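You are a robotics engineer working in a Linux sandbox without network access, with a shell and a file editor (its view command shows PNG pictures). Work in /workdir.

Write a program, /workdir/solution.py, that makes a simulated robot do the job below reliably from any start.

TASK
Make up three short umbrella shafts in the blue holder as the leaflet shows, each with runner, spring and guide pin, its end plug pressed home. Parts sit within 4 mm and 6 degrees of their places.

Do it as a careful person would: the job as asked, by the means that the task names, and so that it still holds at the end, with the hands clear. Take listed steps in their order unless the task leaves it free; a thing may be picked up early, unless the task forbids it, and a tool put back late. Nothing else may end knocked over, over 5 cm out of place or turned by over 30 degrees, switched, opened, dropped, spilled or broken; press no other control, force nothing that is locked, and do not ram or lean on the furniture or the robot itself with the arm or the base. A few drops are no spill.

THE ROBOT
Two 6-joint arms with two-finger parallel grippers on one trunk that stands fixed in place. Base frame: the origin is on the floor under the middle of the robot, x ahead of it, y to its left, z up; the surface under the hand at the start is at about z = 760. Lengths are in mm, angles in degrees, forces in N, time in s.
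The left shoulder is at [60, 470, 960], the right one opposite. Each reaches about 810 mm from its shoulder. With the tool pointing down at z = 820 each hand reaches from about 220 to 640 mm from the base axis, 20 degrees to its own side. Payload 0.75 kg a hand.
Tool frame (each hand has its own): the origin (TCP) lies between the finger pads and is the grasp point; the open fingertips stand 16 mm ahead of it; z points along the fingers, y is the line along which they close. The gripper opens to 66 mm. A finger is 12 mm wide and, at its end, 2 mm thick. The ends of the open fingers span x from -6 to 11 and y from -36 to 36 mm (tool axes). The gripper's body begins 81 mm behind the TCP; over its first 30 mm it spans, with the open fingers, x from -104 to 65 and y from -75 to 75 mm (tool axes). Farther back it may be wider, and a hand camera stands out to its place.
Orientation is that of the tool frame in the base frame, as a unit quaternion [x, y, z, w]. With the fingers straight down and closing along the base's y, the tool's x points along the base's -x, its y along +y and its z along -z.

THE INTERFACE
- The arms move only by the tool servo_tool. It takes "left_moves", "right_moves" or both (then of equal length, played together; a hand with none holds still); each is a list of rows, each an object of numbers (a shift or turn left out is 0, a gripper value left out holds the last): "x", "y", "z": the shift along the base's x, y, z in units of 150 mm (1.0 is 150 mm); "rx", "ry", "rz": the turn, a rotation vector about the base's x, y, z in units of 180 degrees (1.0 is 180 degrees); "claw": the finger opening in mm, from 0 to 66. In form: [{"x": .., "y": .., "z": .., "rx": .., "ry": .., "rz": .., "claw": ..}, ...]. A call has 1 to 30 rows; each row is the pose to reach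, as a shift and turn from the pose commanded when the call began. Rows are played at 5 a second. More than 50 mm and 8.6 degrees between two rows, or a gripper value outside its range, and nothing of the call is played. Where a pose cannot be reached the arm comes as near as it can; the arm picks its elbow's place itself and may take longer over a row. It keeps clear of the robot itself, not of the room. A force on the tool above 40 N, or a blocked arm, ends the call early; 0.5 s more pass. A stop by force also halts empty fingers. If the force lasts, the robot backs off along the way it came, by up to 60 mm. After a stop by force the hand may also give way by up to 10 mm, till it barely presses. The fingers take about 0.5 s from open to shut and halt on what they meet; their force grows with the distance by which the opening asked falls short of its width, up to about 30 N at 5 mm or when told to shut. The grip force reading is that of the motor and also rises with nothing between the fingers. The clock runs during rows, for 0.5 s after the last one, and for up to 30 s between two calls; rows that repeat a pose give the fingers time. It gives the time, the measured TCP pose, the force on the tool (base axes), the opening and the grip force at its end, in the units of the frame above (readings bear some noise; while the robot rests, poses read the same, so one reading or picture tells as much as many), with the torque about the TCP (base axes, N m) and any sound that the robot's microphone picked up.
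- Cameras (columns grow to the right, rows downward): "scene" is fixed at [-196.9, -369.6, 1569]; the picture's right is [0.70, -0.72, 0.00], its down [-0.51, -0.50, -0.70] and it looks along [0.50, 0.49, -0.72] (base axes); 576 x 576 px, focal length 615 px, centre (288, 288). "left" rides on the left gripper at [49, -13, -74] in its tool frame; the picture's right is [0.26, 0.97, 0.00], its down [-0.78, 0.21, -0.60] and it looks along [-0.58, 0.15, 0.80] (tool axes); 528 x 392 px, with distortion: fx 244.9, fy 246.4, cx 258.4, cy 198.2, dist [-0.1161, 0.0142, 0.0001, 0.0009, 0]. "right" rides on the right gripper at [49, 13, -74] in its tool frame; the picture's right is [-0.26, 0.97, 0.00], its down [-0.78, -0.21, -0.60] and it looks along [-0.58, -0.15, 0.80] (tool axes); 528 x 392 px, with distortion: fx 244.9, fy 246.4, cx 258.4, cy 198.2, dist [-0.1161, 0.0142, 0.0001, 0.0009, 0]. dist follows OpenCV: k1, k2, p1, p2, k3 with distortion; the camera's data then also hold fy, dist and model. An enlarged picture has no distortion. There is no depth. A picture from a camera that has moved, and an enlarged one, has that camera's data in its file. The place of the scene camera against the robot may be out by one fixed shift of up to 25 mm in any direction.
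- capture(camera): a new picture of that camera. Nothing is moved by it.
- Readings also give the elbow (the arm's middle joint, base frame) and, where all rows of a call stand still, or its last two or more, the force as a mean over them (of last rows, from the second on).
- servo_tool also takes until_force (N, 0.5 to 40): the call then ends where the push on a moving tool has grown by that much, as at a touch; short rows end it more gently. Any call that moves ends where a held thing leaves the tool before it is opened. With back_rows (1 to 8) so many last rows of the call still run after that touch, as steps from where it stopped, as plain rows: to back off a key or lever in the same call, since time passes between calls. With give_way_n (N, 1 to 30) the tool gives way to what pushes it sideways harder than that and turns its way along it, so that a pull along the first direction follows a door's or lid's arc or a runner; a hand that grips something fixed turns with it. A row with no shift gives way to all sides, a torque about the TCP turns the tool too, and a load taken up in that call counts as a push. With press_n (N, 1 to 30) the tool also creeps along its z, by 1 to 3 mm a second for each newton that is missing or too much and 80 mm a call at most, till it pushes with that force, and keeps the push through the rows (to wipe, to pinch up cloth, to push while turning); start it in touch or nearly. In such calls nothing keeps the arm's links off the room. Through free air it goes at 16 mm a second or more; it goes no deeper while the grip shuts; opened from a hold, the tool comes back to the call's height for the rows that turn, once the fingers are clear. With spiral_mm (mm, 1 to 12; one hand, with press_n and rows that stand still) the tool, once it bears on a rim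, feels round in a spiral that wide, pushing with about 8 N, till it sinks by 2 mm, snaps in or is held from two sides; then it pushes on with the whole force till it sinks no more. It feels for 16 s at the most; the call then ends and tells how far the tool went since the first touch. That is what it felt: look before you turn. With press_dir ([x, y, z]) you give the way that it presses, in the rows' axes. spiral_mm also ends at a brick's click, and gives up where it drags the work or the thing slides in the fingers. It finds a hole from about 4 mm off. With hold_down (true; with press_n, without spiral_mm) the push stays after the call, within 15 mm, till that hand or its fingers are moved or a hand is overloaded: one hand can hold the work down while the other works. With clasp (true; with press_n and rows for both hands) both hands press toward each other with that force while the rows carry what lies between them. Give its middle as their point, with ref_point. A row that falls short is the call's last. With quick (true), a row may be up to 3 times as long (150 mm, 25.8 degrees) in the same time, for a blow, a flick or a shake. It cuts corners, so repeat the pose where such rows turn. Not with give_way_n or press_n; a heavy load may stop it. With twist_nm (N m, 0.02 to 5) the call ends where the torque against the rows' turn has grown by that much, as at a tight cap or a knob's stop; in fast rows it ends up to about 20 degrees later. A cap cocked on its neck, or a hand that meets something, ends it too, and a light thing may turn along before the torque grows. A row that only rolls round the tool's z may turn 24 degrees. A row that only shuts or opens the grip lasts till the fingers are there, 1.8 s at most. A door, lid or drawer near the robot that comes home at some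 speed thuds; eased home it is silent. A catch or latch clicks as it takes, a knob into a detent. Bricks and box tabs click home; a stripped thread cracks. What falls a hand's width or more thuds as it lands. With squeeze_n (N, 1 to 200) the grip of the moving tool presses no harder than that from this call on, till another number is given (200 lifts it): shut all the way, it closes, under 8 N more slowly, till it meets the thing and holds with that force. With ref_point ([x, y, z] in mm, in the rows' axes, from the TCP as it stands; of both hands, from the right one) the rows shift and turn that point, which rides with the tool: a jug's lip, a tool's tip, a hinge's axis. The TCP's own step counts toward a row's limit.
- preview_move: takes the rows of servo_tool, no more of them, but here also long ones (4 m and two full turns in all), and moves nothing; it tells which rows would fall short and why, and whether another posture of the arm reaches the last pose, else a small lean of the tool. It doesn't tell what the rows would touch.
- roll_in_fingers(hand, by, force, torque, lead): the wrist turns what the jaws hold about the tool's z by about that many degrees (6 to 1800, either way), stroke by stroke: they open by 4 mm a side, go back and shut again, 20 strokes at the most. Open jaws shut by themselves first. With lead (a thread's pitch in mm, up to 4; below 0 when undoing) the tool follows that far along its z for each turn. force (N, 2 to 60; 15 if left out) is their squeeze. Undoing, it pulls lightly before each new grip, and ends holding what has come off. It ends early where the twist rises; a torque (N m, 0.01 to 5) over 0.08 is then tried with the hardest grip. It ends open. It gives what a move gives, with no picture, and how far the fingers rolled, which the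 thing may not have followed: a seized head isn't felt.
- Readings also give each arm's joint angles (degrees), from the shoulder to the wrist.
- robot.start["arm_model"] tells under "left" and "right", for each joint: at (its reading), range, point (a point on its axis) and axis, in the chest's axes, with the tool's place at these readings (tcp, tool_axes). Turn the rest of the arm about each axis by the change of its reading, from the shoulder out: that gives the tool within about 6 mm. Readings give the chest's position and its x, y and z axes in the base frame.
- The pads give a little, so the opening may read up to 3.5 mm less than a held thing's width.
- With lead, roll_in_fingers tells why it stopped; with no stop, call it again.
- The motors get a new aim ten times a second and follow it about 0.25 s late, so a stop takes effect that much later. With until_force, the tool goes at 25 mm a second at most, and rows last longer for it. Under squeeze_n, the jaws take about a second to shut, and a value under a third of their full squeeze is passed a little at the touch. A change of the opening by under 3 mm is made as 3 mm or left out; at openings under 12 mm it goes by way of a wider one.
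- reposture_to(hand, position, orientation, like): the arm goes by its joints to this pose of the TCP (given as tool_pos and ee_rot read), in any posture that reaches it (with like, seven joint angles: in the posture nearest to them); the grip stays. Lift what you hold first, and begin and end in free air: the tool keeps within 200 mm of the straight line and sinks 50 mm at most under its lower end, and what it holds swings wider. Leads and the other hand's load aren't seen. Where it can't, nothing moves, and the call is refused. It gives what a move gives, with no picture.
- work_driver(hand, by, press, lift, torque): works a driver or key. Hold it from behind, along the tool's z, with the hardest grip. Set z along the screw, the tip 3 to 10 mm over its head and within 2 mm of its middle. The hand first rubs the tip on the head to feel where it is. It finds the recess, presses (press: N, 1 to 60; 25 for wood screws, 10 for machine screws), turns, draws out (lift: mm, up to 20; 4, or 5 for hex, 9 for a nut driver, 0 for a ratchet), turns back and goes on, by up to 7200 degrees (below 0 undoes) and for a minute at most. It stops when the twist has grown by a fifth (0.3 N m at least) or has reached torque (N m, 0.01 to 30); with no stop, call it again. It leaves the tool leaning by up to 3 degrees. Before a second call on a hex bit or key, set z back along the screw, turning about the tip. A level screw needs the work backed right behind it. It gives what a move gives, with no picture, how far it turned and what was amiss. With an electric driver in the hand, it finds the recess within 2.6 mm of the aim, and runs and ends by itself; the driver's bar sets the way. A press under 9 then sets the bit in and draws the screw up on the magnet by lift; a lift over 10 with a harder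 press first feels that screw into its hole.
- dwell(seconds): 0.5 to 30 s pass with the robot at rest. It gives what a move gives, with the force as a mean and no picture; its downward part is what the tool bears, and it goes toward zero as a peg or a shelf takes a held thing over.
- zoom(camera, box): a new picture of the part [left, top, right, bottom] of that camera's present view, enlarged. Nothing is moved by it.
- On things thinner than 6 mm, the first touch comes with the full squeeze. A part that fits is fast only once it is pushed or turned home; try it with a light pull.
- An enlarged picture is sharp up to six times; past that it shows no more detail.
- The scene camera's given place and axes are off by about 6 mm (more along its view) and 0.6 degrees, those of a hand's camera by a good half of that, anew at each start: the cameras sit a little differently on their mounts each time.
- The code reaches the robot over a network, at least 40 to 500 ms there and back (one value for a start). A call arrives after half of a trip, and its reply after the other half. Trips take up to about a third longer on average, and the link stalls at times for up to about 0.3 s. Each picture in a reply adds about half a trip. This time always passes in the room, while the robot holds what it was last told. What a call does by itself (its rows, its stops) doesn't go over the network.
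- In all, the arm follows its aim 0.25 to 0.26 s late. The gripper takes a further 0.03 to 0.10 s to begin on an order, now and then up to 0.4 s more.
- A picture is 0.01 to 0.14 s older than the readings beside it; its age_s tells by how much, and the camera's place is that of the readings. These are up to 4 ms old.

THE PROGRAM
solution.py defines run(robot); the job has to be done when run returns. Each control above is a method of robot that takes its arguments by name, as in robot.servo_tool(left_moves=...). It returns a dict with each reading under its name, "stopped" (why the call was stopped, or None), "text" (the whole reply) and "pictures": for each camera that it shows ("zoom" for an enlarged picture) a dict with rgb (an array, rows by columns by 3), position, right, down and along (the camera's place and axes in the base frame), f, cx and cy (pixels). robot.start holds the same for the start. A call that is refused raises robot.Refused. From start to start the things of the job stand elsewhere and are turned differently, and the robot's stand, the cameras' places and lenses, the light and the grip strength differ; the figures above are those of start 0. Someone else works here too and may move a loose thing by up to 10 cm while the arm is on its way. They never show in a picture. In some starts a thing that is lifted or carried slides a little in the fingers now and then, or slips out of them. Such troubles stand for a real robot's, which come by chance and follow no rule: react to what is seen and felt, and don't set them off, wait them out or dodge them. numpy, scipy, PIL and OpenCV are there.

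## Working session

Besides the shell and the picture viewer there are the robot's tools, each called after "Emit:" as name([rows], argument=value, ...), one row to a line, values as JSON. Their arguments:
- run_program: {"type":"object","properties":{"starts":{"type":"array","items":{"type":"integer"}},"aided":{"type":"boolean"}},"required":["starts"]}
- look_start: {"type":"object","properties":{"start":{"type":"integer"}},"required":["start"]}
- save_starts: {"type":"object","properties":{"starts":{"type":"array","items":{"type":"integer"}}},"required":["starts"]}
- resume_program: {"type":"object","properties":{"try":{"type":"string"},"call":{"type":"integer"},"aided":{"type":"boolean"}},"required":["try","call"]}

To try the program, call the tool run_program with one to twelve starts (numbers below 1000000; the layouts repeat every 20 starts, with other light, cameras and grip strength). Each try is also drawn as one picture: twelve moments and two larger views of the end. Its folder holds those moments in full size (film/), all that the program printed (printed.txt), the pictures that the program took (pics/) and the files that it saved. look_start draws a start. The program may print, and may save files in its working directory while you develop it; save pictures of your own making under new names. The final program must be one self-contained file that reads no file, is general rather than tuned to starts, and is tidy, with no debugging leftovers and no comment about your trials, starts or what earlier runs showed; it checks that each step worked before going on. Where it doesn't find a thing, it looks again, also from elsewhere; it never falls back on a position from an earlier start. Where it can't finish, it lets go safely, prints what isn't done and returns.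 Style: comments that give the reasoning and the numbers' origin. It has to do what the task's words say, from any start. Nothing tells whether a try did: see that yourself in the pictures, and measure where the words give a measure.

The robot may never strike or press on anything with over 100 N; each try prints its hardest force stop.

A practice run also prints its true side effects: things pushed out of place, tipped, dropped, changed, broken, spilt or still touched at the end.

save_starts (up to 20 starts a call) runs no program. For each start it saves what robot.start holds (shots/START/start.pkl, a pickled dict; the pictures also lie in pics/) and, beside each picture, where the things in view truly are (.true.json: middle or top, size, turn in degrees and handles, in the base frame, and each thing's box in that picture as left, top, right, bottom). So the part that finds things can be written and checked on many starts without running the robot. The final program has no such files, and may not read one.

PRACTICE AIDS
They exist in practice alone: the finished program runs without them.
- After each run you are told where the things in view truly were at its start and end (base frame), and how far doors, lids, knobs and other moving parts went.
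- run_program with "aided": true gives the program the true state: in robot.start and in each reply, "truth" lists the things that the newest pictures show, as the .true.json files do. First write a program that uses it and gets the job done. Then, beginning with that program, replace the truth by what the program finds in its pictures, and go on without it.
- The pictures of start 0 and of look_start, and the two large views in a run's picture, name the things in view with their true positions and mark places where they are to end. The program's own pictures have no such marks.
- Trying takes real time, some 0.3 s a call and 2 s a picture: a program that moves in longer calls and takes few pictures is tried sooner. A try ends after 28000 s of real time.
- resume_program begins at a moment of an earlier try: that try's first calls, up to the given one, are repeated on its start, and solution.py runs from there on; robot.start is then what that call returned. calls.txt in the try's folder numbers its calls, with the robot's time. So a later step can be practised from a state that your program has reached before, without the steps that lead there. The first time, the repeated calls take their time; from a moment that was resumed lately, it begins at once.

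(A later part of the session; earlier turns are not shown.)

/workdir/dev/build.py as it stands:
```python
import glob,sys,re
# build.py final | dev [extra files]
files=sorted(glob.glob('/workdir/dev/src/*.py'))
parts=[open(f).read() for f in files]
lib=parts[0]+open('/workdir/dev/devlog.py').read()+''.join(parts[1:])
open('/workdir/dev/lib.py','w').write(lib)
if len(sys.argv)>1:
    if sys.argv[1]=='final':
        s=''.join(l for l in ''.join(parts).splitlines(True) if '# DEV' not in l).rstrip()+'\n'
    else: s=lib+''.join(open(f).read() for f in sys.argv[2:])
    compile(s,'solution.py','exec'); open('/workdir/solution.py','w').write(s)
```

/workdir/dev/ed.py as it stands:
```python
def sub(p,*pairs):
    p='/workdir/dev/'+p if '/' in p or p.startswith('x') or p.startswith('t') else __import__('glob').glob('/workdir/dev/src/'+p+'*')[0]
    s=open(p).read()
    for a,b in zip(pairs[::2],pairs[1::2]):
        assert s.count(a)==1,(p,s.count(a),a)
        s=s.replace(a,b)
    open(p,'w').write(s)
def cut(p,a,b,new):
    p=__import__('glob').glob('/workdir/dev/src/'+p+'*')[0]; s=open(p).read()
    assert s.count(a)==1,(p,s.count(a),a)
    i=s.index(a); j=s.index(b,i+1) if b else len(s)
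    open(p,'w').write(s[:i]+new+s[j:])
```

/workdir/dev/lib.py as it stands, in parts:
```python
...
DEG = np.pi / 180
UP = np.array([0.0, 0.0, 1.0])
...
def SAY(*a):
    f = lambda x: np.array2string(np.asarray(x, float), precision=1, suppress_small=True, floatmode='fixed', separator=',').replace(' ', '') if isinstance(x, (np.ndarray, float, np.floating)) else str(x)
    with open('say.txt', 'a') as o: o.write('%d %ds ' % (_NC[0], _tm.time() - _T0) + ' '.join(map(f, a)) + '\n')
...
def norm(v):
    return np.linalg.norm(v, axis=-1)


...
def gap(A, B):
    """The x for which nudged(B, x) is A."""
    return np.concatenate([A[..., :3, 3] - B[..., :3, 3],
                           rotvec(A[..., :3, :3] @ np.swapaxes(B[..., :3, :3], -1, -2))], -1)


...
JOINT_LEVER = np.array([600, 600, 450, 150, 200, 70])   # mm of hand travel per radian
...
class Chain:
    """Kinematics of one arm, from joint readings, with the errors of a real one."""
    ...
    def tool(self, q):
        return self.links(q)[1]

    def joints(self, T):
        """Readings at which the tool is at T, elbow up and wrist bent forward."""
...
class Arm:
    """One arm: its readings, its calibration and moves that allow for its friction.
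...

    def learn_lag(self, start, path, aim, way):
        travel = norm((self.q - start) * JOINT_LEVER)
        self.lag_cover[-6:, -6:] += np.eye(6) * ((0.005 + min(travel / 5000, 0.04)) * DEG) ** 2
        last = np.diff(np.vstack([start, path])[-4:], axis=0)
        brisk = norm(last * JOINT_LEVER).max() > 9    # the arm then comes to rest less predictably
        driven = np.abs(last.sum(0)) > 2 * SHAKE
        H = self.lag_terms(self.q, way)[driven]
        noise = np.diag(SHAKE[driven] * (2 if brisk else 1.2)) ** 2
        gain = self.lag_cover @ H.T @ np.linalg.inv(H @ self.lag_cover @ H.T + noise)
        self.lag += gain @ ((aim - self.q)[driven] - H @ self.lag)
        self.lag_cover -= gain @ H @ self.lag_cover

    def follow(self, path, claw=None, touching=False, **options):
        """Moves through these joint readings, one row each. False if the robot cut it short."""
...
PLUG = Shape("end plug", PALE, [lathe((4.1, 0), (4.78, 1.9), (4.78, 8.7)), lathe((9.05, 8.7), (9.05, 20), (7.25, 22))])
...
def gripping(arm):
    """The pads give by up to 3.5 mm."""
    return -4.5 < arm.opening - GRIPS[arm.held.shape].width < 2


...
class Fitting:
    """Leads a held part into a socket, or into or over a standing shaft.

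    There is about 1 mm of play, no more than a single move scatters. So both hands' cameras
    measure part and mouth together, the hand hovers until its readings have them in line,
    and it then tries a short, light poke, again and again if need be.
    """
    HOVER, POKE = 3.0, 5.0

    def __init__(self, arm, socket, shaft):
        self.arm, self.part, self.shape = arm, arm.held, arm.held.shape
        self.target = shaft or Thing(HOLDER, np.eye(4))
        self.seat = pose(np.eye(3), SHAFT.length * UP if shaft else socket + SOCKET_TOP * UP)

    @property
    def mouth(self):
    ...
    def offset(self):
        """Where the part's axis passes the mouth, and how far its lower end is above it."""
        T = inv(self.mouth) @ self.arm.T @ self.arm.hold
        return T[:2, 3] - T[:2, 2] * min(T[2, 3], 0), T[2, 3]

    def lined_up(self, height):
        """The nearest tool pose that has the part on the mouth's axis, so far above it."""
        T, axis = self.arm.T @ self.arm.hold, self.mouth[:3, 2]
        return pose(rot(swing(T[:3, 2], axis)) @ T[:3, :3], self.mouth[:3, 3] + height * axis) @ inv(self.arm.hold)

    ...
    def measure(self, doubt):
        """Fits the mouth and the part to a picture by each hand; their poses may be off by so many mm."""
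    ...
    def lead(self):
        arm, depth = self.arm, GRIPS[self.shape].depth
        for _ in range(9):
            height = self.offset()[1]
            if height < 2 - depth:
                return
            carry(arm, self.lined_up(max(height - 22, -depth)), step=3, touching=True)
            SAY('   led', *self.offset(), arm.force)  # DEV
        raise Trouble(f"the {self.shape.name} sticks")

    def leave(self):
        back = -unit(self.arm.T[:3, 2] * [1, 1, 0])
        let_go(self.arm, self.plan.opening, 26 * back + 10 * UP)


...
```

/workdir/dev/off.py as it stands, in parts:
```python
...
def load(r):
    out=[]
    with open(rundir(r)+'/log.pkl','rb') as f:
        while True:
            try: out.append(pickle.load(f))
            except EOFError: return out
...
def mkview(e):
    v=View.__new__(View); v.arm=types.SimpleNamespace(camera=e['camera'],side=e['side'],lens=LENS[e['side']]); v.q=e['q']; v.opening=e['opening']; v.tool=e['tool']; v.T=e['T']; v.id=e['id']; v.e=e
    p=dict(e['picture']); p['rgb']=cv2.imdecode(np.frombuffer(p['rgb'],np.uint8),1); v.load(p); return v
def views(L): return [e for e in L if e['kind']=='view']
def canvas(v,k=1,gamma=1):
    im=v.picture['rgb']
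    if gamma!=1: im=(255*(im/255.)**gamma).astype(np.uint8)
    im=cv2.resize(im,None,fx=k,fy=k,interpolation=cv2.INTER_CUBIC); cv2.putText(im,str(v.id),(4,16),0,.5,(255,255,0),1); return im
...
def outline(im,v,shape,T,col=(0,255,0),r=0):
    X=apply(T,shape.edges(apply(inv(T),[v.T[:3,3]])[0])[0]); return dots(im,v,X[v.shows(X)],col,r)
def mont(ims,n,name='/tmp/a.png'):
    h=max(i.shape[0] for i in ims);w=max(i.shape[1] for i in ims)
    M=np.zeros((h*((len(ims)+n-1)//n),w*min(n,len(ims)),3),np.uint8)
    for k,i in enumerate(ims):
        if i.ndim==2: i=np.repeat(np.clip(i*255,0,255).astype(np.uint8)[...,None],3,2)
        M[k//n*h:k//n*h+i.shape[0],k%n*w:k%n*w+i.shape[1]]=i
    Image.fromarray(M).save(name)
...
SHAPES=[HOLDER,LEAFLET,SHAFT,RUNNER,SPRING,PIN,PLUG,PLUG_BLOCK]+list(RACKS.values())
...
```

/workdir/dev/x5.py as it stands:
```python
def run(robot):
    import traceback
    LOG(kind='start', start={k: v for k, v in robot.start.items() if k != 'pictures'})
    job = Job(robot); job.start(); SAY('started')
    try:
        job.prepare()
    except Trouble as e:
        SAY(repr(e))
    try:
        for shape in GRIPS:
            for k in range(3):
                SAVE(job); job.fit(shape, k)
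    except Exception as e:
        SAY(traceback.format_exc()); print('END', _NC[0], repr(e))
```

Emit:
run_program(starts=[22,25,28,27], aided=true)

```text
start 22: the program ran to its end; ended at 660 s after 248 calls; force stops 0; side effects: ps runner2 is still touched; picture: runs/015_start22/film.png
truly, at the start (base frame, mm): short shaft middle [357.0, 220.0, 780.0], turned 1.0 degrees; wide runner middle [425.0, 31.0, 776.0], turned -107.0 degrees; short spring middle [370.0, -222.0, 780.0], turned -12.0 degrees; white guide pin middle [511.0, -190.0, 790.0], turned -85.0 degrees; short shaft middle [394.0, 221.0, 780.0], turned 1.0 degrees; wide runner middle [455.0, -57.0, 776.0], turned 64.0 degrees; short spring middle [407.0, -230.0, 780.0], turned -12.0 degrees; white guide pin middle [514.0, -234.0, 790.0], turned -85.0 degrees; short shaft middle [431.0, 221.0, 780.0], turned 1.0 degrees; wide runner middle [371.0, -126.0, 776.0], turned 81.0 degrees; short spring middle [443.0, -237.0, 780.0], turned -12.0 degrees; white guide pin middle [518.0, -279.0, 790.0], turned -85.0 degrees; grey end plug middle [404.0, 83.0, 769.0], turned 176.0 degrees; grey end plug middle [372.0, -20.0, 778.0], turned -90.0 degrees; grey end plug middle [418.0, -128.0, 769.0], turned -164.0 degrees; wooden spring rest middle [407.0, -230.0, 771.0], turned -102.0 degrees
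truly, at the end (base frame, mm): short shaft middle [514.0, -89.0, 843.0], turned -55.0 degrees; wide runner middle [425.0, 31.0, 776.0], turned -107.0 degrees; short spring middle [370.0, -222.0, 780.0], turned -12.0 degrees; short shaft middle [512.0, -20.0, 843.0], turned 17.0 degrees; wide runner middle [455.0, -57.0, 776.0], turned 64.0 degrees; short spring middle [407.0, -230.0, 780.0], turned -12.0 degrees; short shaft middle [512.0, 50.0, 843.0], turned 35.0 degrees; wide runner middle [514.0, -89.0, 833.0], turned -108.0 degrees; short spring middle [443.0, -237.0, 780.0], turned -12.0 degrees; grey end plug middle [404.0, 83.0, 769.0], turned 176.0 degrees; grey end plug middle [372.0, -20.0, 778.0], turned -90.0 degrees; grey end plug middle [418.0, -128.0, 769.0], turned -164.0 degrees; wooden guide block middle [515.0, -234.0, 772.0], turned -85.0 degrees; wooden plug block middle [372.0, -20.0, 768.0], turned -90.0 degrees; wooden spring rest middle [407.0, -230.0, 771.0], turned -102.0 degrees; umbrella shaft middle [639.0, -315.0, 767.0], turned -80.0 degrees
END 248 Trouble('the runner sticks')

start 25: the program ran to its end; ended at 457 s after 168 calls; force stops 0; side effects: ps tube1 is still touched; picture: runs/015_start25/film.png
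truly, at the start (base frame, mm): short shaft middle [263.0, 260.0, 780.0], turned -2.0 degrees; wide runner middle [336.0, 83.0, 776.0], turned -52.0 degrees; short spring middle [280.0, -177.0, 780.0], turned 5.0 degrees; white guide pin middle [437.0, -111.0, 790.0], turned -90.0 degrees; short shaft middle [300.0, 259.0, 780.0], turned -2.0 degrees; wide runner middle [321.0, -5.0, 776.0], turned -107.0 degrees; short spring middle [316.0, -174.0, 780.0], turned 5.0 degrees; white guide pin middle [437.0, -156.0, 790.0], turned -90.0 degrees; short shaft middle [337.0, 257.0, 780.0], turned -2.0 degrees; wide runner middle [310.0, -57.0, 776.0], turned -30.0 degrees; short spring middle [353.0, -171.0, 780.0], turned 5.0 degrees; white guide pin middle [437.0, -201.0, 790.0], turned -90.0 degrees; grey end plug middle [258.0, 140.0, 778.0], turned -81.0 degrees; grey end plug middle [265.0, 95.0, 778.0], turned -81.0 degrees; grey end plug middle [240.0, -42.0, 769.0], turned 173.0 degrees; wooden plug block middle [265.0, 95.0, 768.0], turned -81.0 degrees
truly, at the end (base frame, mm): short shaft middle [263.0, 260.0, 780.0], turned -2.0 degrees; wide runner middle [336.0, 83.0, 776.0], turned -52.0 degrees; short spring middle [280.0, -177.0, 780.0], turned 5.0 degrees; white guide pin middle [437.0, -111.0, 790.0], turned -90.0 degrees; short shaft middle [412.0, -41.0, 843.0], turned -79.0 degrees; wide runner middle [321.0, -5.0, 776.0], turned -107.0 degrees; short spring middle [316.0, -174.0, 780.0], turned 5.0 degrees; white guide pin middle [437.0, -156.0, 790.0], turned -90.0 degrees; short shaft middle [337.0, 258.0, 780.0], turned -2.0 degrees; wide runner middle [310.0, -57.0, 776.0], turned -30.0 degrees; short spring middle [353.0, -171.0,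 780.0], turned 5.0 degrees; white guide pin middle [437.0, -201.0, 790.0], turned -90.0 degrees; grey end plug middle [327.0, 140.0, 769.0], turned -52.0 degrees; grey end plug middle [265.0, 95.0, 778.0], turned -81.0 degrees; grey end plug middle [240.0, -42.0, 769.0], turned 173.0 degrees; wooden spring rest middle [316.0, -174.0, 771.0], turned -85.0 degrees
END 168 Trouble('the shaft sticks')

start 28: the program ran to its end; ended at 696 s after 278 calls; force stops 0; side effects: ps runner2 is still touched; picture: runs/015_start28/film.png
truly, at the start (base frame, mm): short shaft middle [269.0, 296.0, 780.0], turned -1.0 degrees; wide runner middle [342.0, 80.0, 776.0], turned -179.0 degrees; short spring middle [253.0, -203.0, 780.0], turned 2.0 degrees; white guide pin middle [426.0, -142.0, 790.0], turned -102.0 degrees; short shaft middle [306.0, 296.0, 780.0], turned -1.0 degrees; wide runner middle [336.0, 33.0, 776.0], turned -91.0 degrees; short spring middle [290.0, -202.0, 780.0], turned 2.0 degrees; white guide pin middle [417.0, -186.0, 790.0], turned -102.0 degrees; short shaft middle [343.0, 295.0, 780.0], turned -1.0 degrees; wide runner middle [333.0, -23.0, 776.0], turned 119.0 degrees; short spring middle [327.0, -201.0, 780.0], turned 2.0 degrees; white guide pin middle [408.0, -231.0, 790.0], turned -102.0 degrees; grey end plug middle [349.0, 185.0, 769.0], turned 15.0 degrees; grey end plug middle [261.0, 66.0, 778.0], turned -93.0 degrees; grey end plug middle [340.0, -81.0, 769.0], turned 178.0 degrees; leaflet middle [493.0, 370.0, 893.0], turned -90.0 degrees
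truly, at the end (base frame, mm): short shaft middle [413.0, -40.0, 843.0], turned -90.0 degrees; wide runner middle [342.0, 80.0, 776.0], turned -179.0 degrees; short spring middle [253.0, -203.0, 780.0], turned 2.0 degrees; white guide pin middle [426.0, -142.0, 790.0], turned -102.0 degrees; short shaft middle [412.0, 100.0, 843.0], turned 26.0 degrees; wide runner middle [336.0, 33.0, 776.0], turned -91.0 degrees; short spring middle [290.0, -202.0, 780.0], turned 2.0 degrees; white guide pin middle [417.0, -186.0, 790.0], turned -102.0 degrees; short shaft middle [412.0, 30.0, 843.0], turned 27.0 degrees; wide runner middle [413.0, -41.0, 832.0], turned -108.0 degrees; short spring middle [327.0, -201.0, 780.0], turned 2.0 degrees; white guide pin middle [408.0, -231.0, 790.0], turned -102.0 degrees; grey end plug middle [349.0, 185.0, 769.0], turned 15.0 degrees; grey end plug middle [261.0, 66.0, 778.0], turned -93.0 degrees; grey end plug middle [340.0, -81.0, 769.0], turned 178.0 degrees; wooden guide block middle [418.0, -187.0, 772.0], turned -102.0 degrees
END 278 Trouble('the runner sticks')

start 27: the program ran to its end; ended at 861 s after 356 calls; force stops 0; side effects: ps runner2 is still touched; picture: runs/015_start27/film.png
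truly, at the start (base frame, mm): short shaft middle [281.0, 279.0, 780.0], turned -8.0 degrees; wide runner middle [478.0, 113.0, 776.0], turned 105.0 degrees; short spring middle [261.0, -191.0, 780.0], turned 8.0 degrees; white guide pin middle [432.0, -124.0, 790.0], turned -88.0 degrees; short shaft middle [317.0, 274.0, 780.0], turned -8.0 degrees; wide runner middle [333.0, -15.0, 776.0], turned -92.0 degrees; short spring middle [298.0, -186.0, 780.0], turned 8.0 degrees; white guide pin middle [433.0, -169.0, 790.0], turned -88.0 degrees; short shaft middle [354.0, 268.0, 780.0], turned -8.0 degrees; wide runner middle [266.0, -50.0, 776.0], turned 169.0 degrees; short spring middle [335.0, -180.0, 780.0], turned 8.0 degrees; white guide pin middle [435.0, -214.0, 790.0], turned -88.0 degrees; grey end plug middle [355.0, 71.0, 769.0], turned -152.0 degrees; grey end plug middle [269.0, 65.0, 778.0], turned -97.0 degrees; grey end plug middle [329.0, -86.0, 769.0], turned 64.0 degrees; wooden spring rest middle [298.0, -186.0, 771.0], turned -82.0 degrees
truly, at the end (base frame, mm): short shaft middle [413.0, 30.0, 843.0], turned 27.0 degrees; wide runner middle [295.0, 165.0, 776.0], turned 135.0 degrees; short spring middle [261.0, -191.0, 780.0], turned 8.0 degrees; white guide pin middle [432.0, -124.0, 790.0], turned -88.0 degrees; short shaft middle [412.0, 100.0, 843.0], turned 30.0 degrees; wide runner middle [412.0, -40.0, 832.0], turned 43.0 degrees; short spring middle [298.0, -186.0, 780.0], turned 8.0 degrees; white guide pin middle [433.0, -169.0, 790.0], turned -88.0 degrees; short shaft middle [411.0, -40.0, 843.0], turned 25.0 degrees; wide runner middle [413.0, 30.0, 832.0], turned 26.0 degrees; short spring middle [335.0, -180.0, 780.0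], turned 8.0 degrees; white guide pin middle [435.0, -214.0, 790.0], turned -88.0 degrees; grey end plug middle [339.0, 113.0, 769.0], turned 140.0 degrees; grey end plug middle [269.0, 65.0, 778.0], turned -97.0 degrees; grey end plug middle [314.0, 64.0, 769.0], turned 173.0 degrees; wooden plug block middle [269.0, 65.0, 768.0], turned -97.0 degrees
END 356 Trouble('the runner sticks')
```

```bash
cd /workdir/runs; cat 015_start27/say.txt | head -130; tail -32 015_start25/say.txt | head -22
```

```text
78 146s started
84 180s lay out runner [65.8,83.7,16.3] [-0.0,-0.0,1.0] 0.5 left
101 206s   laid [-117.2,135.7,16.3] [0.0,-0.0,1.0]
106 224s lay out end plug [-83.7,-116.7,9.7] [0.8,-0.6,0.0] 3.5 left
124 255s   laid [-97.9,34.5,9.4] [0.1,1.0,0.0]
129 270s lay out end plug [-57.2,41.3,9.2] [0.5,-0.9,-0.0] 2.0 left
147 296s   laid [-73.6,82.5,9.6] [-0.6,-0.8,0.0]
152 307s fit shaft 0 left [-58.8,238.7,20.2] 0.3
167 337s    v53 share 0.76 0.65 moved [-0.4,0.0,-0.1] [0.4,0.4] mouth [0.1,-0.3,0.3] off [-0.7,0.1] 17.6
170 339s    v55 share 0.71 0.60 moved [0.2,-0.1,0.6] [-0.4,-0.4] mouth [-0.3,0.1,-0.2] off [0.3,0.2] 5.4
175 345s    settled True [0.1,0.1] 3.1
176 346s    poked [1.0,-0.8] -1.7
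178 347s    v57 share 0.73 0.68 moved [-0.6,0.2,0.4] [0.2,0.3] mouth [0.0,-0.2,0.1] off [0.4,-0.4] -1.3
193 365s    settled False [0.1,-0.2] 1.1
194 367s    poked [-0.1,-0.5] -1.1
196 368s    v59 share 0.71 0.71 moved [0.2,0.0,-0.1] [0.0,-0.0] mouth [-0.0,0.1,-0.0] off [0.1,-0.5] -1.2
198 371s    settled True [0.0,-0.2] 2.0
199 372s    poked [-0.4,0.3] -2.4
201 373s    v61 share 0.72 0.71 moved [-0.3,-0.0,0.3] [0.1,0.0] mouth [-0.0,0.0,0.0] off [-0.7,0.2] -2.1
202 376s    led [-0.9,0.0] -25.0 [-0.8,4.6,-0.4]
203 378s    led [-0.1,-0.2] -26.2 [0.4,-1.9,1.1]
213 394s fit shaft 1 left [-131.7,249.3,21.3] 0.4
225 420s    v68 share 0.79 0.69 moved [-1.3,-0.2,0.2] [-0.1,1.1] mouth [-0.0,-0.2,0.4] off [-1.5,-0.3] 17.1
228 423s    v70 share 0.78 0.60 moved [0.6,0.1,0.0] [0.1,-0.7] mouth [-0.1,-0.1,-0.1] off [-0.6,0.8] 5.8
233 429s    settled True [-0.1,0.3] 2.8
234 430s    poked [-0.7,-0.3] -5.6
236 431s    v72 share 0.76 0.65 moved [0.3,0.0,0.0] [0.0,-0.1] mouth [-0.1,0.2,-0.1] off [-0.3,-0.4] -5.5
237 434s    led [0.5,0.1] -27.0 [-0.3,-1.2,1.7]
247 451s fit shaft 2 left [-94.8,244.4,21.1] 0.3
258 474s    v79 share 0.77 0.66 moved [-1.0,0.0,0.7] [0.1,0.7] mouth [-0.1,0.1,0.4] off [-1.6,-0.1] 17.4
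261 477s    v81 share 0.71 0.67 moved [-0.0,-0.0,-0.1] [-0.1,0.1] mouth [-0.1,0.0,-0.2] off [-1.2,-0.4] 4.5
263 479s    settled True [-0.3,0.1] 2.8
264 480s    poked [0.3,-0.5] -2.5
266 481s    v83 share 0.61 0.67 moved [-0.1,-0.0,0.5] [-0.0,-0.0] mouth [-0.0,-0.1,-0.0] off [0.2,-0.4] -2.0
267 483s    led [-0.2,0.1] -24.1 [0.2,1.1,-2.1]
268 484s    led [0.4,-0.3] -27.2 [0.4,-1.4,0.5]
278 502s fit runner 0 right [-80.1,-44.4,16.5] 0.0
289 525s    v90 share 0.77 0.67 moved [0.0,0.0,-0.2] [0.7,-1.4] mouth [-0.4,-0.5,0.3] off [-1.1,-0.0] 16.8
292 528s    v92 share 0.77 0.61 moved [0.0,0.0,-0.0] [0.6,-0.6] mouth [0.5,-0.1,0.7] off [-0.6,1.4] 6.7
294 530s    settled True [-0.2,0.0] 3.2
295 531s    poked [-0.5,-0.7] -5.5
297 532s    v94 share 0.79 0.58 moved [-0.0,-0.1,-0.0] [-0.5,0.2] mouth [0.1,-0.6,-0.0] off [-0.6,-0.1] -5.5
298 534s    led [-0.4,0.9] -27.1 [4.6,3.6,0.7]
299 537s    led [0.2,-0.3] -50.2 [3.7,3.5,-1.7]
300 539s    led [-1.3,0.3] -72.2 [-3.9,-2.0,-0.9]
301 542s    led [-0.4,-0.0] -94.9 [-2.6,-1.5,-0.6]
302 544s    led [0.5,0.3] -101.5 [-5.2,-4.0,-0.8]
303 545s    led [0.7,-0.0] -102.1 [-3.4,-2.6,-0.4]
313 560s fit runner 1 right [-146.6,-79.4,16.6] 0.0
327 590s    v101 share 0.97 0.71 moved [0.3,-0.1,-0.3] [0.1,-2.3] mouth [0.5,0.5,0.9] off [-0.4,-2.7] 14.2
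330 593s    v103 share 0.95 0.69 moved [-0.0,-0.1,0.0] [-0.2,-0.1] mouth [-0.1,-0.0,-0.7] off [-0.6,-0.9] 6.8
344 607s    settled False [0.4,-0.2] 4.2
345 608s    poked [-0.2,-0.1] -4.2
347 609s    v105 share 0.96 0.58 moved [0.1,-0.0,0.1] [-0.3,-0.6] mouth [-0.1,0.1,-0.0] off [-0.0,-0.2] -4.1
348 611s    led [1.0,-0.4] -23.7 [-0.6,0.0,2.4]
349 614s    led [3.3,3.7] -23.8 [-1.2,-1.8,11.6]
350 617s    led [-0.5,-0.2] -46.8 [-3.0,-7.2,-1.1]
351 619s    led [-0.1,-0.4] -71.1 [2.8,7.7,-0.6]
352 622s    led [-0.3,-1.0] -94.5 [-0.1,-0.3,-1.4]
353 624s    led [0.4,-0.9] -101.8 [0.1,-0.9,1.6]
354 625s    led [0.4,0.1] -101.9 [-1.2,-2.5,1.1]
355 626s    led [1.1,-0.4] -101.8 [0.0,-2.3,0.5]
356 627s    led [1.2,-0.6] -101.7 [4.0,5.6,-0.4]
356 627s Traceback (most recent call last):
  File "solution.py", line 1653, in run
    SAVE(job); job.fit(shape, k)
               ~~~~~~~^^^^^^^^^^
  File "solution.py", line 1632, in fit
    fitting.lead()
    ~~~~~~~~~~~~^^
  File "solution.py", line 1496, in lead
    raise Trouble(f"the {self.shape.name} sticks")
<run_path>.Trouble: the runner sticks

87 188s started
94 221s lay out end plug [-154.1,109.9,19.8] [-0.0,-0.0,1.0] 3.6 left
111 250s   laid [-85.1,110.3,10.4] [-0.8,-0.6,-0.0]
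116 262s fit shaft 0 left [-111.5,228.4,21.5] 0.3
128 285s    v43 share 0.82 0.47 moved [0.0,0.2,-0.5] [-0.2,-0.1] mouth [-0.6,-0.2,-0.6] off [0.5,0.6] 17.4
131 288s    v45 share 0.81 0.49 moved [-0.0,0.1,0.6] [-0.2,0.1] mouth [-0.1,-0.1,0.1] off [-0.8,-0.4] 6.7
138 296s    settled True [-0.0,0.0] 2.1
139 297s    poked [1.3,-0.8] -0.6
141 298s    v47 share 0.70 0.52 moved [-0.2,-0.2,0.4] [0.0,0.1] mouth [0.1,-0.0,-0.1] off [1.0,-0.9] -0.1
156 313s    settled False [0.6,0.3] 4.0
157 314s    poked [0.2,-0.2] -5.8
159 315s    v49 share 0.65 0.56 moved [-0.1,0.5,0.1] [0.3,0.1] mouth [-0.2,0.0,0.2] off [0.3,0.3] -6.0
160 318s    led [0.1,-0.3] -25.9 [3.4,-1.3,0.9]
161 319s    led [0.2,-0.4] -25.9 [-0.4,1.4,2.4]
162 320s    led [0.4,-0.7] -25.9 [-1.2,2.2,3.1]
163 321s    led [0.3,-0.7] -25.9 [0.1,0.5,1.6]
164 322s    led [0.2,-0.7] -25.8 [-2.2,3.3,1.5]
165 323s    led [0.3,-0.8] -25.9 [1.4,-0.5,0.2]
166 325s    led [0.3,-0.7] -25.9 [1.9,-1.3,-0.2]
167 326s    led [0.3,-0.7] -25.9 [-3.2,1.5,1.2]
168 327s    led [0.4,-0.6] -25.9 [1.7,-1.6,-0.5]
168 327s Traceback (most recent call last):
```

```bash
cd /workdir/dev; cat > t9.py <<'EOF'
from off import *
for r in ['15_27','15_22','15_28']:
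  L=load(r)
  for side in ('left','right'):
    a=Arm.__new__(Arm); a.nominal=Chain(np.array([60.,470 if side=='left' else -470,960])); E=[];TT=[]; prev=None
    for m in L:
        if m['kind']=='move' and m['side']==side and m['rows'] is not None:
            q=m['q']; J=gap(a.nominal.tool(q+1e-5*np.eye(6)),a.nominal.tool(q))/1e-5
            tau=J@np.r_[np.array(m['reply'][side+'_force'])/1000,m['reply'][side+'_torque']]
            cur=(q,m['aim']-q,tau)
            if prev is not None and norm((q-prev[0])*JOINT_LEVER)<12: E.append(cur[1]-prev[1]); TT.append(tau-prev[2])
            prev=cur
    E=np.array(E)/DEG; TT=np.array(TT)
    print(r,side,len(E),'deg/Nm',(E*TT).sum(0)/(TT*TT).sum(0),(E*E).sum(0)/(E*TT).sum(0),'sd tau',TT.std(0),'lag',np.degrees(m['lag'][6:12]))
print(m['reply']['text'] if 'reply' in m else [x for x in L if x['kind']=='move'][-1]['reply']['text'])
for e in load('15_27'):
    if e['kind']=='grasp': print(e['name'],e['off'][:3],e['off'][3:]/DEG,e['opening'])
    if e['kind']=='fit' and e['what'] in ('locate','last'): print('   ',e['what'],e['name'],'%.2f'%e['share'],(e['T']-e['before'])[:3,3])
EOF
python3 t9.py; cat /workdir/runs/015_start27/printed.txt
```

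```text
15_27 left 50 deg/Nm [-0.01 -0.04 -0.05 -0.04 -0.   -2.25] [ -0.7   -1.05  -0.37  -8.45 -34.38 -15.14] sd tau [0.64 0.81 1.46 0.24 0.95 0.05] lag [ 0.   -0.15 -0.13 -0.53 -0.38  0.  ]
15_27 right 31 deg/Nm [ 0.02 -0.16 -0.03 -0.68 -0.09 -0.49] [   0.17   -0.29   -0.9    -1.49   -0.4  -359.13] sd tau [0.88 1.12 1.53 0.29 1.15 0.03] lag [ 0.   -0.15 -0.13 -0.53 -0.38  0.  ]
15_22 left 48 deg/Nm [-0.01 -0.05  0.01  0.05 -0.05 -6.7 ] [ -0.71  -0.56   1.95  50.78  -1.08 -81.43] sd tau [0.88 0.63 1.16 0.18 0.88 0.05] lag [ 0.   -0.15 -0.14 -0.57 -0.4   0.  ]
15_22 right 13 deg/Nm [ -0.05  -0.06  -0.04  -0.36  -0.11 -17.81] [  -0.71   -0.87   -1.58   -4.78   -0.82 -135.51] sd tau [0.71 1.08 1.43 0.27 0.92 0.04] lag [ 0.   -0.15 -0.14 -0.57 -0.4   0.  ]
15_28 left 58 deg/Nm [ 0.   -0.09 -0.03 -0.57 -0.07  1.17] [  8.56  -0.45  -0.24  -2.02  -0.61 151.67] sd tau [0.88 0.85 1.57 0.29 1.07 0.05] lag [ 0.   -0.16 -0.13 -0.53 -0.41  0.  ]
15_28 right 26 deg/Nm [ 0.02 -0.09 -0.05 -0.03 -0.01  5.63] [  0.47  -0.34  -0.21 -13.14  -2.17  93.97] sd tau [0.77 1.02 1.72 0.36 1.01 0.03] lag [ 0.   -0.16 -0.13 -0.53 -0.41  0.  ]
t: 696.2
left_tool_pos: [348.0, -5.4, 957.6]
left_ee_rot: [-0.418, 0.846, -0.216, 0.252]
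left_force: [1.6, -6.9, 0.2]
left_torque: [0.07, -0.01, 0.07]
left_opening: 27.0
left_finger_force: 0.1
left_joint angles: [69.4, 26.7, 0.0, 80.3, -38.7, 55.2, 139.6]
left_elbow: [126.3, 293.8, 1201.0]
right_tool_pos: [417.6, -43.2, 856.4]
right_ee_rot: [0.764, -0.554, -0.271, -0.19]
right_force: [1.6, 1.4, 1.1]
right_torque: [0.0, 0.1, 0.08]
right_opening: 26.1
right_finger_force: 32.9
right_joint angles: [37.8, 40.0, 0.0, 77.7, 44.5, 57.3, -93.7]
right_elbow: [248.0, -324.0, 1151.9]
right joints allow a turn about the tool's z of: [270.0, -80.0]
chest position: [0.0, 0.0, 960.1]
chest axes: [[1.0, 0.0, 0.0], [0.0, 1.0, 0.0], [0.0, 0.0, 1.0]]
    locate runner 0.75 [0.05 0.48 0.49]
    last runner 0.71 [ 0.22  0.02 -0.32]
runner [ 0.36 -0.84  0.91] [-0.29 -0.03  0.01] 26.0
    locate runner 0.71 [ 0.03 -0.04  0.69]
    locate end plug 0.71 [ 0.02 -0.09  0.7 ]
    last end plug 0.54 [-0.21 -0.08 -0.11]
end plug [ 0.28 -0.37  0.16] [-0.21 -0.19 -0.05] 16.5
    locate end plug 0.82 [-2.08  0.02 -0.24]
    locate end plug 0.73 [-0.13  0.15  0.05]
    last end plug 0.81 [-0.25 -0.21  0.14]
end plug [ 0.7  -0.06  0.7 ] [ 0.05 -0.03 -0.24] 16.3
    locate end plug 0.71 [ 1.24 -1.21  0.33]
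    locate shaft 0.63 [-0.39  0.41  0.72]
    last shaft 0.84 [ 0.67 -0.2  -0.22]
shaft [0.32 0.41 0.25] [ 0.48  0.33 -0.26] 12.1
    locate shaft 0.66 [ 0.24 -0.12 -0.08]
    last shaft 0.86 [ 0.03 -0.44 -0.9 ]
shaft [ 0.17  0.82 -0.64] [ 0.2  -0.02 -0.08] 12.1
    locate shaft 0.67 [ 0.93  0.85 -1.48]
    last shaft 0.85 [-0.31 -0.02 -0.88]
shaft [-0.12  0.11  0.06] [0.08 0.07 0.01] 12.1
    locate runner 0.82 [-0.44  0.47  0.11]
    last runner 0.78 [0.4  0.15 0.05]
runner [-0.06  0.75  0.2 ] [-0.04  0.02 -0.06] 24.6
    locate runner 0.75 [-0.21  0.05  0.33]
    last runner 0.58 [-0.16 -0.27  0.02]
runner [-0.15 -0.69  0.75] [-0.12 -0.27  0.41] 24.9
END 356 Trouble('the runner sticks')
```

```bash
cd /workdir/dev; cat > sv.py <<'EOF'
# sv.py run ids... : montage of views with the fitted outlines ; options: k=scale n=cols raw
from off import *
L=load(sys.argv[1]); opt=dict(a.split('=') for a in sys.argv[2:] if '=' in a); ids=[]
for a in sys.argv[2:]:
    if '=' in a: continue
    ids+=list(range(int(a.split('-')[0]),int(a.split('-')[-1])+1))
V={e['id']:e for e in views(L)}; ims=[]; S={s.name:s for s in SHAPES}
for i in ids:
    v=mkview(V[i]); im=canvas(v,float(opt.get('k',.75)),float(opt.get('g',.7)))
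    if 'raw' not in opt:
      for e in L:
        if e['kind']=='fit' and i in e['views'] and e['name'] in S: outline(im,v,S[e['name']],e['T'],(255,0,255) if e['what']=='target' else (0,255,0))
    ims.append(im)
mont(ims,int(opt.get('n',4)))
EOF
python3 sv.py 15_27 50-56 89-95 101 102
```

```text
(no output)
```

View /tmp/a.png

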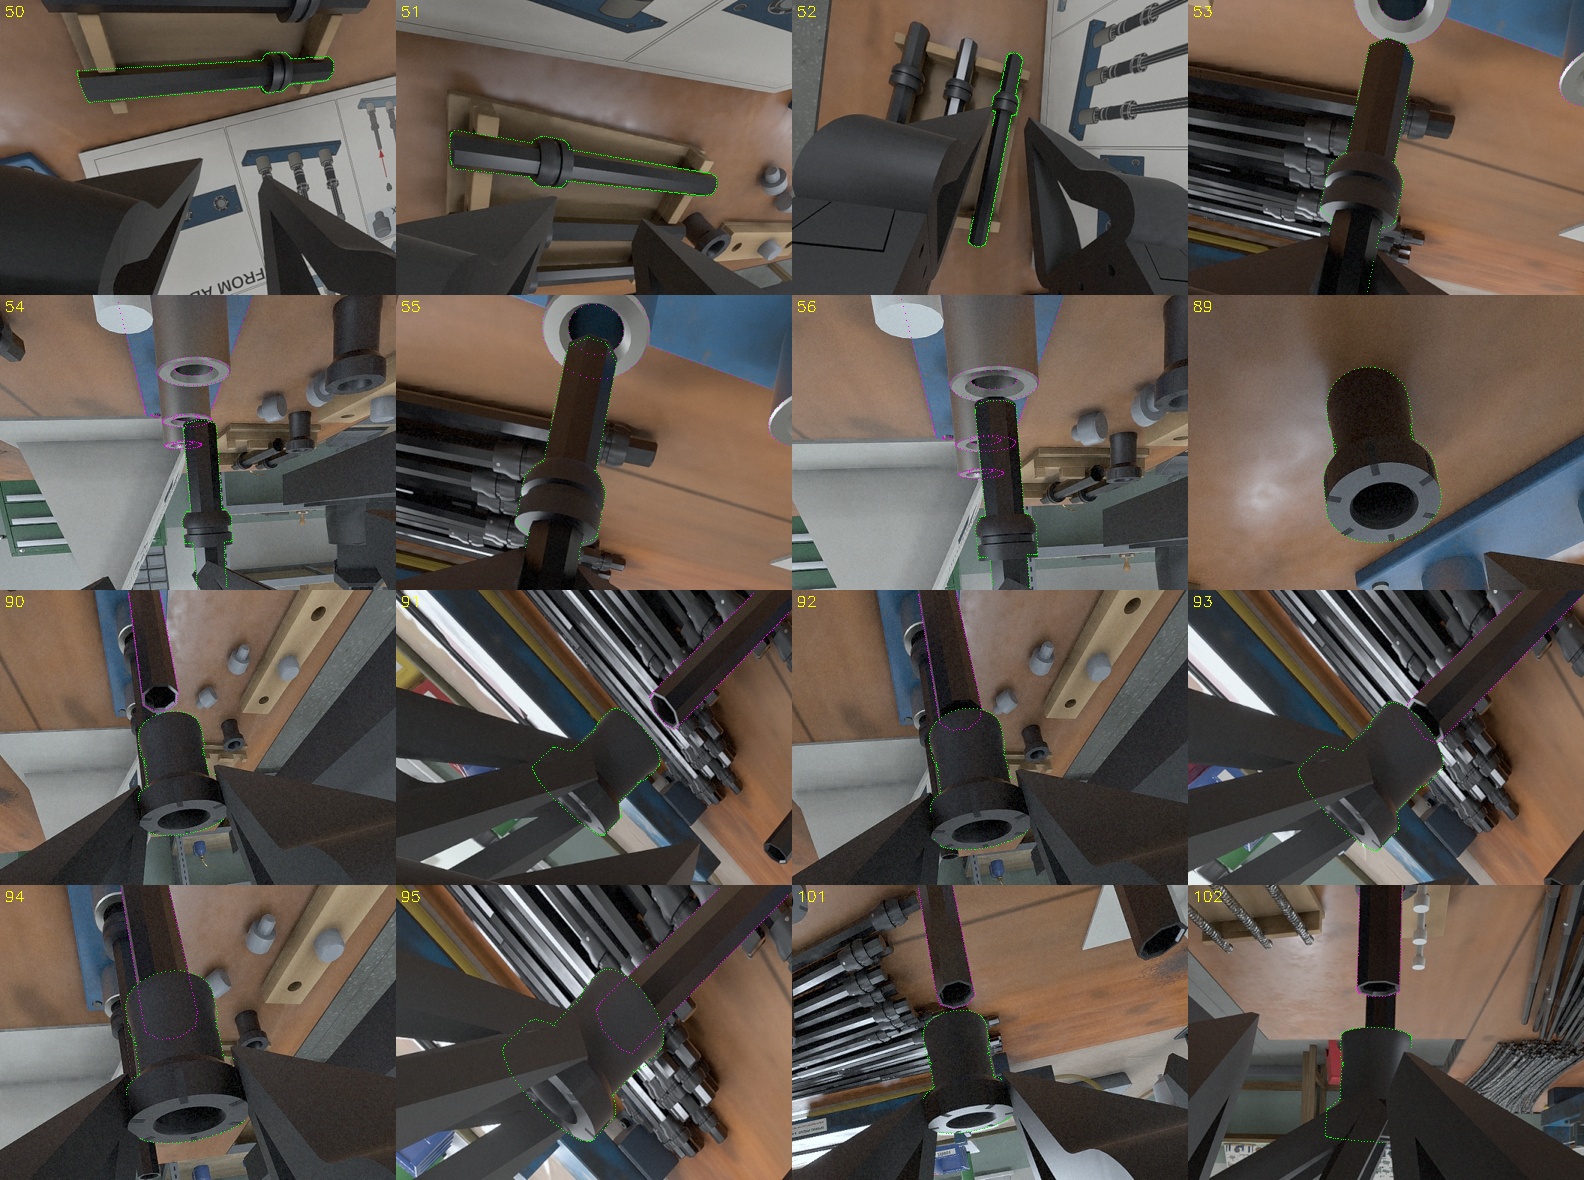

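```bash
cd /workdir/dev; python3 - <<'EOF'
from ed import *
sub('60','HOVER, POKE = 3.0, 5.0','HOVER, POKE = 3.0, 6.0','if height < 2 - depth:','if height < 3.5 - depth:','return -4.5 <','return -5 <',
'    def leave(self):','''    def push(self):
        arm = self.arm
        for force in (5, 10, 15, 20, 25, 30, 35):
            q = arm.chain.joints(self.lined_up(self.offset()[1]))
            ok = arm.follow(np.linspace(arm.q, q + arm.yielding(q, -force * UP), 5)[1:], touching=True)
            SAY('   push', force, ok, *self.offset(), arm.force, arm.opening)
            if not ok: break
            self.measure(1.5)
        arm.follow([arm.q], touching=True)
        self.measure(1.5)

    def leave(self):''')
sub('20','    def learn_lag(','''    def yielding(self, q, force):
        """How far beyond q the joints must be sent for the tool to push with this force."""
        lever = (self.chain.tool(q + 1e-5 * np.eye(6)) - self.chain.tool(q))[:, :3, 3] / 1e-5 / 1000
        return -self.lag[6:12] * (lever @ force)

    def learn_lag(''')
sub('70','        fitting.lead()\n','        fitting.push() if shape is PLUG else fitting.lead()\n')
EOF
python3 build.py dev x5.py
```

```text
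(no output)
```

Emit:
run_program(starts=[22,24,28,27], aided=true)

```text
start 22: the program ran to its end; ended at 1399 s after 579 calls; force stops 0; side effects: none; picture: runs/016_start22/film.png
truly, at the start (base frame, mm): short shaft middle [357.0, 220.0, 780.0], turned 1.0 degrees; wide runner middle [425.0, 31.0, 776.0], turned -107.0 degrees; short spring middle [370.0, -222.0, 780.0], turned -12.0 degrees; white guide pin middle [511.0, -190.0, 790.0], turned -85.0 degrees; short shaft middle [394.0, 221.0, 780.0], turned 1.0 degrees; wide runner middle [455.0, -57.0, 776.0], turned 64.0 degrees; short spring middle [407.0, -230.0, 780.0], turned -12.0 degrees; white guide pin middle [514.0, -234.0, 790.0], turned -85.0 degrees; short shaft middle [431.0, 221.0, 780.0], turned 1.0 degrees; wide runner middle [371.0, -126.0, 776.0], turned 81.0 degrees; short spring middle [443.0, -237.0, 780.0], turned -12.0 degrees; white guide pin middle [518.0, -279.0, 790.0], turned -85.0 degrees; grey end plug middle [404.0, 83.0, 769.0], turned 176.0 degrees; grey end plug middle [372.0, -20.0, 778.0], turned -90.0 degrees; grey end plug middle [418.0, -128.0, 769.0], turned -164.0 degrees; wooden spring rest middle [407.0, -230.0, 771.0], turned -102.0 degrees
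truly, at the end (base frame, mm): short shaft middle [512.0, -90.0, 843.0], turned -12.0 degrees; wide runner middle [513.0, -19.0, 832.0], turned -95.0 degrees; short spring middle [512.0, -89.0, 836.0], turned 30.0 degrees; white guide pin middle [511.0, -190.0, 790.0], turned -85.0 degrees; short shaft middle [512.0, -20.0, 843.0], turned 16.0 degrees; wide runner middle [511.0, 50.0, 832.0], turned 82.0 degrees; short spring middle [512.0, -21.0, 836.0], turned 63.0 degrees; short shaft middle [512.0, 50.0, 843.0], turned 35.0 degrees; wide runner middle [512.0, -91.0, 832.0], turned -147.0 degrees; short spring middle [512.0, 51.0, 836.0], turned 66.0 degrees; white guide pin middle [518.0, -279.0, 790.0], turned -85.0 degrees; grey end plug middle [404.0, 83.0, 769.0], turned 176.0 degrees; grey end plug middle [440.0, 40.0, 769.0], turned 103.0 degrees; grey end plug middle [418.0, -128.0, 769.0], turned -164.0 degrees; wooden guide block middle [515.0, -234.0, 772.0], turned -85.0 degrees; umbrella shaft middle [639.0, -315.0, 767.0], turned -80.0 degrees
SOUND 495 heard: thud
END 579 Trouble('the guide pin is no longer where it was')

start 24: the program ran to its end; ended at 422 s after 127 calls; force stops 0; side effects: none; picture: runs/016_start24/film.png
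truly, at the start (base frame, mm): short shaft middle [322.0, 335.0, 780.0], turned -1.0 degrees; wide runner middle [317.0, 199.0, 776.0], turned 86.0 degrees; short spring middle [327.0, -117.0, 780.0], turned -5.0 degrees; white guide pin middle [459.0, -65.0, 790.0], turned -82.0 degrees; short shaft middle [359.0, 335.0, 780.0], turned -1.0 degrees; wide runner middle [393.0, 127.0, 776.0], turned -104.0 degrees; short spring middle [364.0, -120.0, 780.0], turned -5.0 degrees; white guide pin middle [465.0, -109.0, 790.0], turned -82.0 degrees; short shaft middle [396.0, 334.0, 780.0], turned -1.0 degrees; wide runner middle [406.0, 7.0, 776.0], turned 59.0 degrees; short spring middle [401.0, -123.0, 780.0], turned -5.0 degrees; white guide pin middle [472.0, -154.0, 790.0], turned -82.0 degrees; grey end plug middle [396.0, 217.0, 769.0], turned -46.0 degrees; grey end plug middle [337.0, 88.0, 778.0], turned -86.0 degrees; grey end plug middle [318.0, -22.0, 769.0], turned -131.0 degrees; leaflet middle [537.0, 430.0, 893.0], turned -93.0 degrees
truly, at the end (base frame, mm): short shaft middle [323.0, 335.0, 780.0], turned -1.0 degrees; wide runner middle [317.0, 199.0, 776.0], turned 86.0 degrees; short spring middle [327.0, -117.0, 780.0], turned -5.0 degrees; white guide pin middle [459.0, -65.0, 790.0], turned -82.0 degrees; short shaft middle [359.0, 335.0, 780.0], turned -1.0 degrees; wide runner middle [393.0, 127.0, 776.0], turned -104.0 degrees; short spring middle [364.0, -120.0, 780.0], turned -5.0 degrees; white guide pin middle [465.0, -109.0, 790.0], turned -82.0 degrees; short shaft middle [396.0, 334.0, 780.0], turned -1.0 degrees; wide runner middle [406.0, 7.0, 776.0], turned 59.0 degrees; short spring middle [401.0, -123.0, 780.0], turned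 -5.0 degrees; white guide pin middle [472.0, -154.0, 790.0], turned -82.0 degrees; grey end plug middle [382.0, 207.0, 769.0], turned 147.0 degrees; grey end plug middle [337.0, 88.0, 778.0], turned -86.0 degrees; grey end plug middle [318.0, -22.0, 769.0], turned -131.0 degrees; wooden shaft rest middle [359.0, 335.0, 771.0], turned -91.0 degrees
END 127 Trouble('the fingers did not close on the shaft')

start 28: the program ran to its end; ended at 728 s after 259 calls; force stops 0; side effects: none; picture: runs/016_start28/film.png
truly, at the start (base frame, mm): short shaft middle [269.0, 296.0, 780.0], turned -1.0 degrees; wide runner middle [342.0, 80.0, 776.0], turned -179.0 degrees; short spring middle [253.0, -203.0, 780.0], turned 2.0 degrees; white guide pin middle [426.0, -142.0, 790.0], turned -102.0 degrees; short shaft middle [306.0, 296.0, 780.0], turned -1.0 degrees; wide runner middle [336.0, 33.0, 776.0], turned -91.0 degrees; short spring middle [290.0, -202.0, 780.0], turned 2.0 degrees; white guide pin middle [417.0, -186.0, 790.0], turned -102.0 degrees; short shaft middle [343.0, 295.0, 780.0], turned -1.0 degrees; wide runner middle [333.0, -23.0, 776.0], turned 119.0 degrees; short spring middle [327.0, -201.0, 780.0], turned 2.0 degrees; white guide pin middle [408.0, -231.0, 790.0], turned -102.0 degrees; grey end plug middle [349.0, 185.0, 769.0], turned 15.0 degrees; grey end plug middle [261.0, 66.0, 778.0], turned -93.0 degrees; grey end plug middle [340.0, -81.0, 769.0], turned 178.0 degrees; leaflet middle [493.0, 370.0, 893.0], turned -90.0 degrees
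truly, at the end (base frame, mm): short shaft middle [412.0, 30.0, 843.0], turned 27.0 degrees; wide runner middle [324.0, 131.0, 776.0], turned 179.0 degrees; short spring middle [253.0, -203.0, 780.0], turned 2.0 degrees; white guide pin middle [426.0, -142.0, 790.0], turned -102.0 degrees; short shaft middle [412.0, -40.0, 843.0], turned -81.0 degrees; wide runner middle [336.0, 33.0, 776.0], turned -91.0 degrees; short spring middle [290.0, -202.0, 780.0], turned 2.0 degrees; white guide pin middle [417.0, -186.0, 790.0], turned -102.0 degrees; short shaft middle [412.0, 100.0, 843.0], turned 27.0 degrees; wide runner middle [413.0, -40.0, 832.0], turned -113.0 degrees; short spring middle [327.0, -201.0, 780.0], turned 2.0 degrees; white guide pin middle [408.0, -231.0, 790.0], turned -102.0 degrees; grey end plug middle [349.0, 185.0, 769.0], turned 15.0 degrees; grey end plug middle [268.0, 179.0, 769.0], turned -1.0 degrees; grey end plug middle [340.0, -81.0, 769.0], turned 178.0 degrees; wooden plug block middle [261.0, 66.0, 768.0], turned -93.0 degrees
END 259 Trouble('a runner is not where it was last seen')

start 27: the program ran to its end; ended at 672 s after 262 calls; force stops 0; side effects: none; picture: runs/016_start27/film.png
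truly, at the start (base frame, mm): short shaft middle [281.0, 279.0, 780.0], turned -8.0 degrees; wide runner middle [478.0, 113.0, 776.0], turned 105.0 degrees; short spring middle [261.0, -191.0, 780.0], turned 8.0 degrees; white guide pin middle [432.0, -124.0, 790.0], turned -88.0 degrees; short shaft middle [317.0, 274.0, 780.0], turned -8.0 degrees; wide runner middle [333.0, -15.0, 776.0], turned -92.0 degrees; short spring middle [298.0, -186.0, 780.0], turned 8.0 degrees; white guide pin middle [433.0, -169.0, 790.0], turned -88.0 degrees; short shaft middle [354.0, 268.0, 780.0], turned -8.0 degrees; wide runner middle [266.0, -50.0, 776.0], turned 169.0 degrees; short spring middle [335.0, -180.0, 780.0], turned 8.0 degrees; white guide pin middle [435.0, -214.0, 790.0], turned -88.0 degrees; grey end plug middle [355.0, 71.0, 769.0], turned -152.0 degrees; grey end plug middle [269.0, 65.0, 778.0], turned -97.0 degrees; grey end plug middle [329.0, -86.0, 769.0], turned 64.0 degrees; wooden spring rest middle [298.0, -186.0, 771.0], turned -82.0 degrees
truly, at the end (base frame, mm): short shaft middle [412.0, -40.0, 843.0], turned 19.0 degrees; wide runner middle [340.0, 157.0, 776.0], turned 108.0 degrees; short spring middle [261.0, -191.0, 780.0], turned 8.0 degrees; white guide pin middle [432.0, -124.0, 790.0], turned -88.0 degrees; short shaft middle [412.0, 100.0, 843.0], turned 30.0 degrees; wide runner middle [333.0, -15.0, 776.0], turned -92.0 degrees; short spring middle [298.0, -186.0, 780.0], turned 8.0 degrees; white guide pin middle [433.0, -169.0, 790.0], turned -88.0 degrees; short shaft middle [412.0, 30.0, 843.0], turned 27.0 degrees; wide runner middle [266.0, -50.0, 776.0], turned 169.0 degrees; short spring middle [335.0, -180.0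, 780.0], turned 8.0 degrees; white guide pin middle [435.0, -214.0, 790.0], turned -88.0 degrees; grey end plug middle [355.0, 71.0, 769.0], turned -152.0 degrees; grey end plug middle [243.0, 301.0, 769.0], turned -125.0 degrees; grey end plug middle [314.0, 83.0, 769.0], turned 178.0 degrees; wooden plug block middle [269.0, 65.0, 768.0], turned -97.0 degrees
STOP None ["left hand out of reach, approached as far as the arm can: row 24 (row 24: the arm would meet the robot's body; short by 3.0 mm and 1.0 degrees)"]
END 262 NoWay('no free way for the left arm')
```

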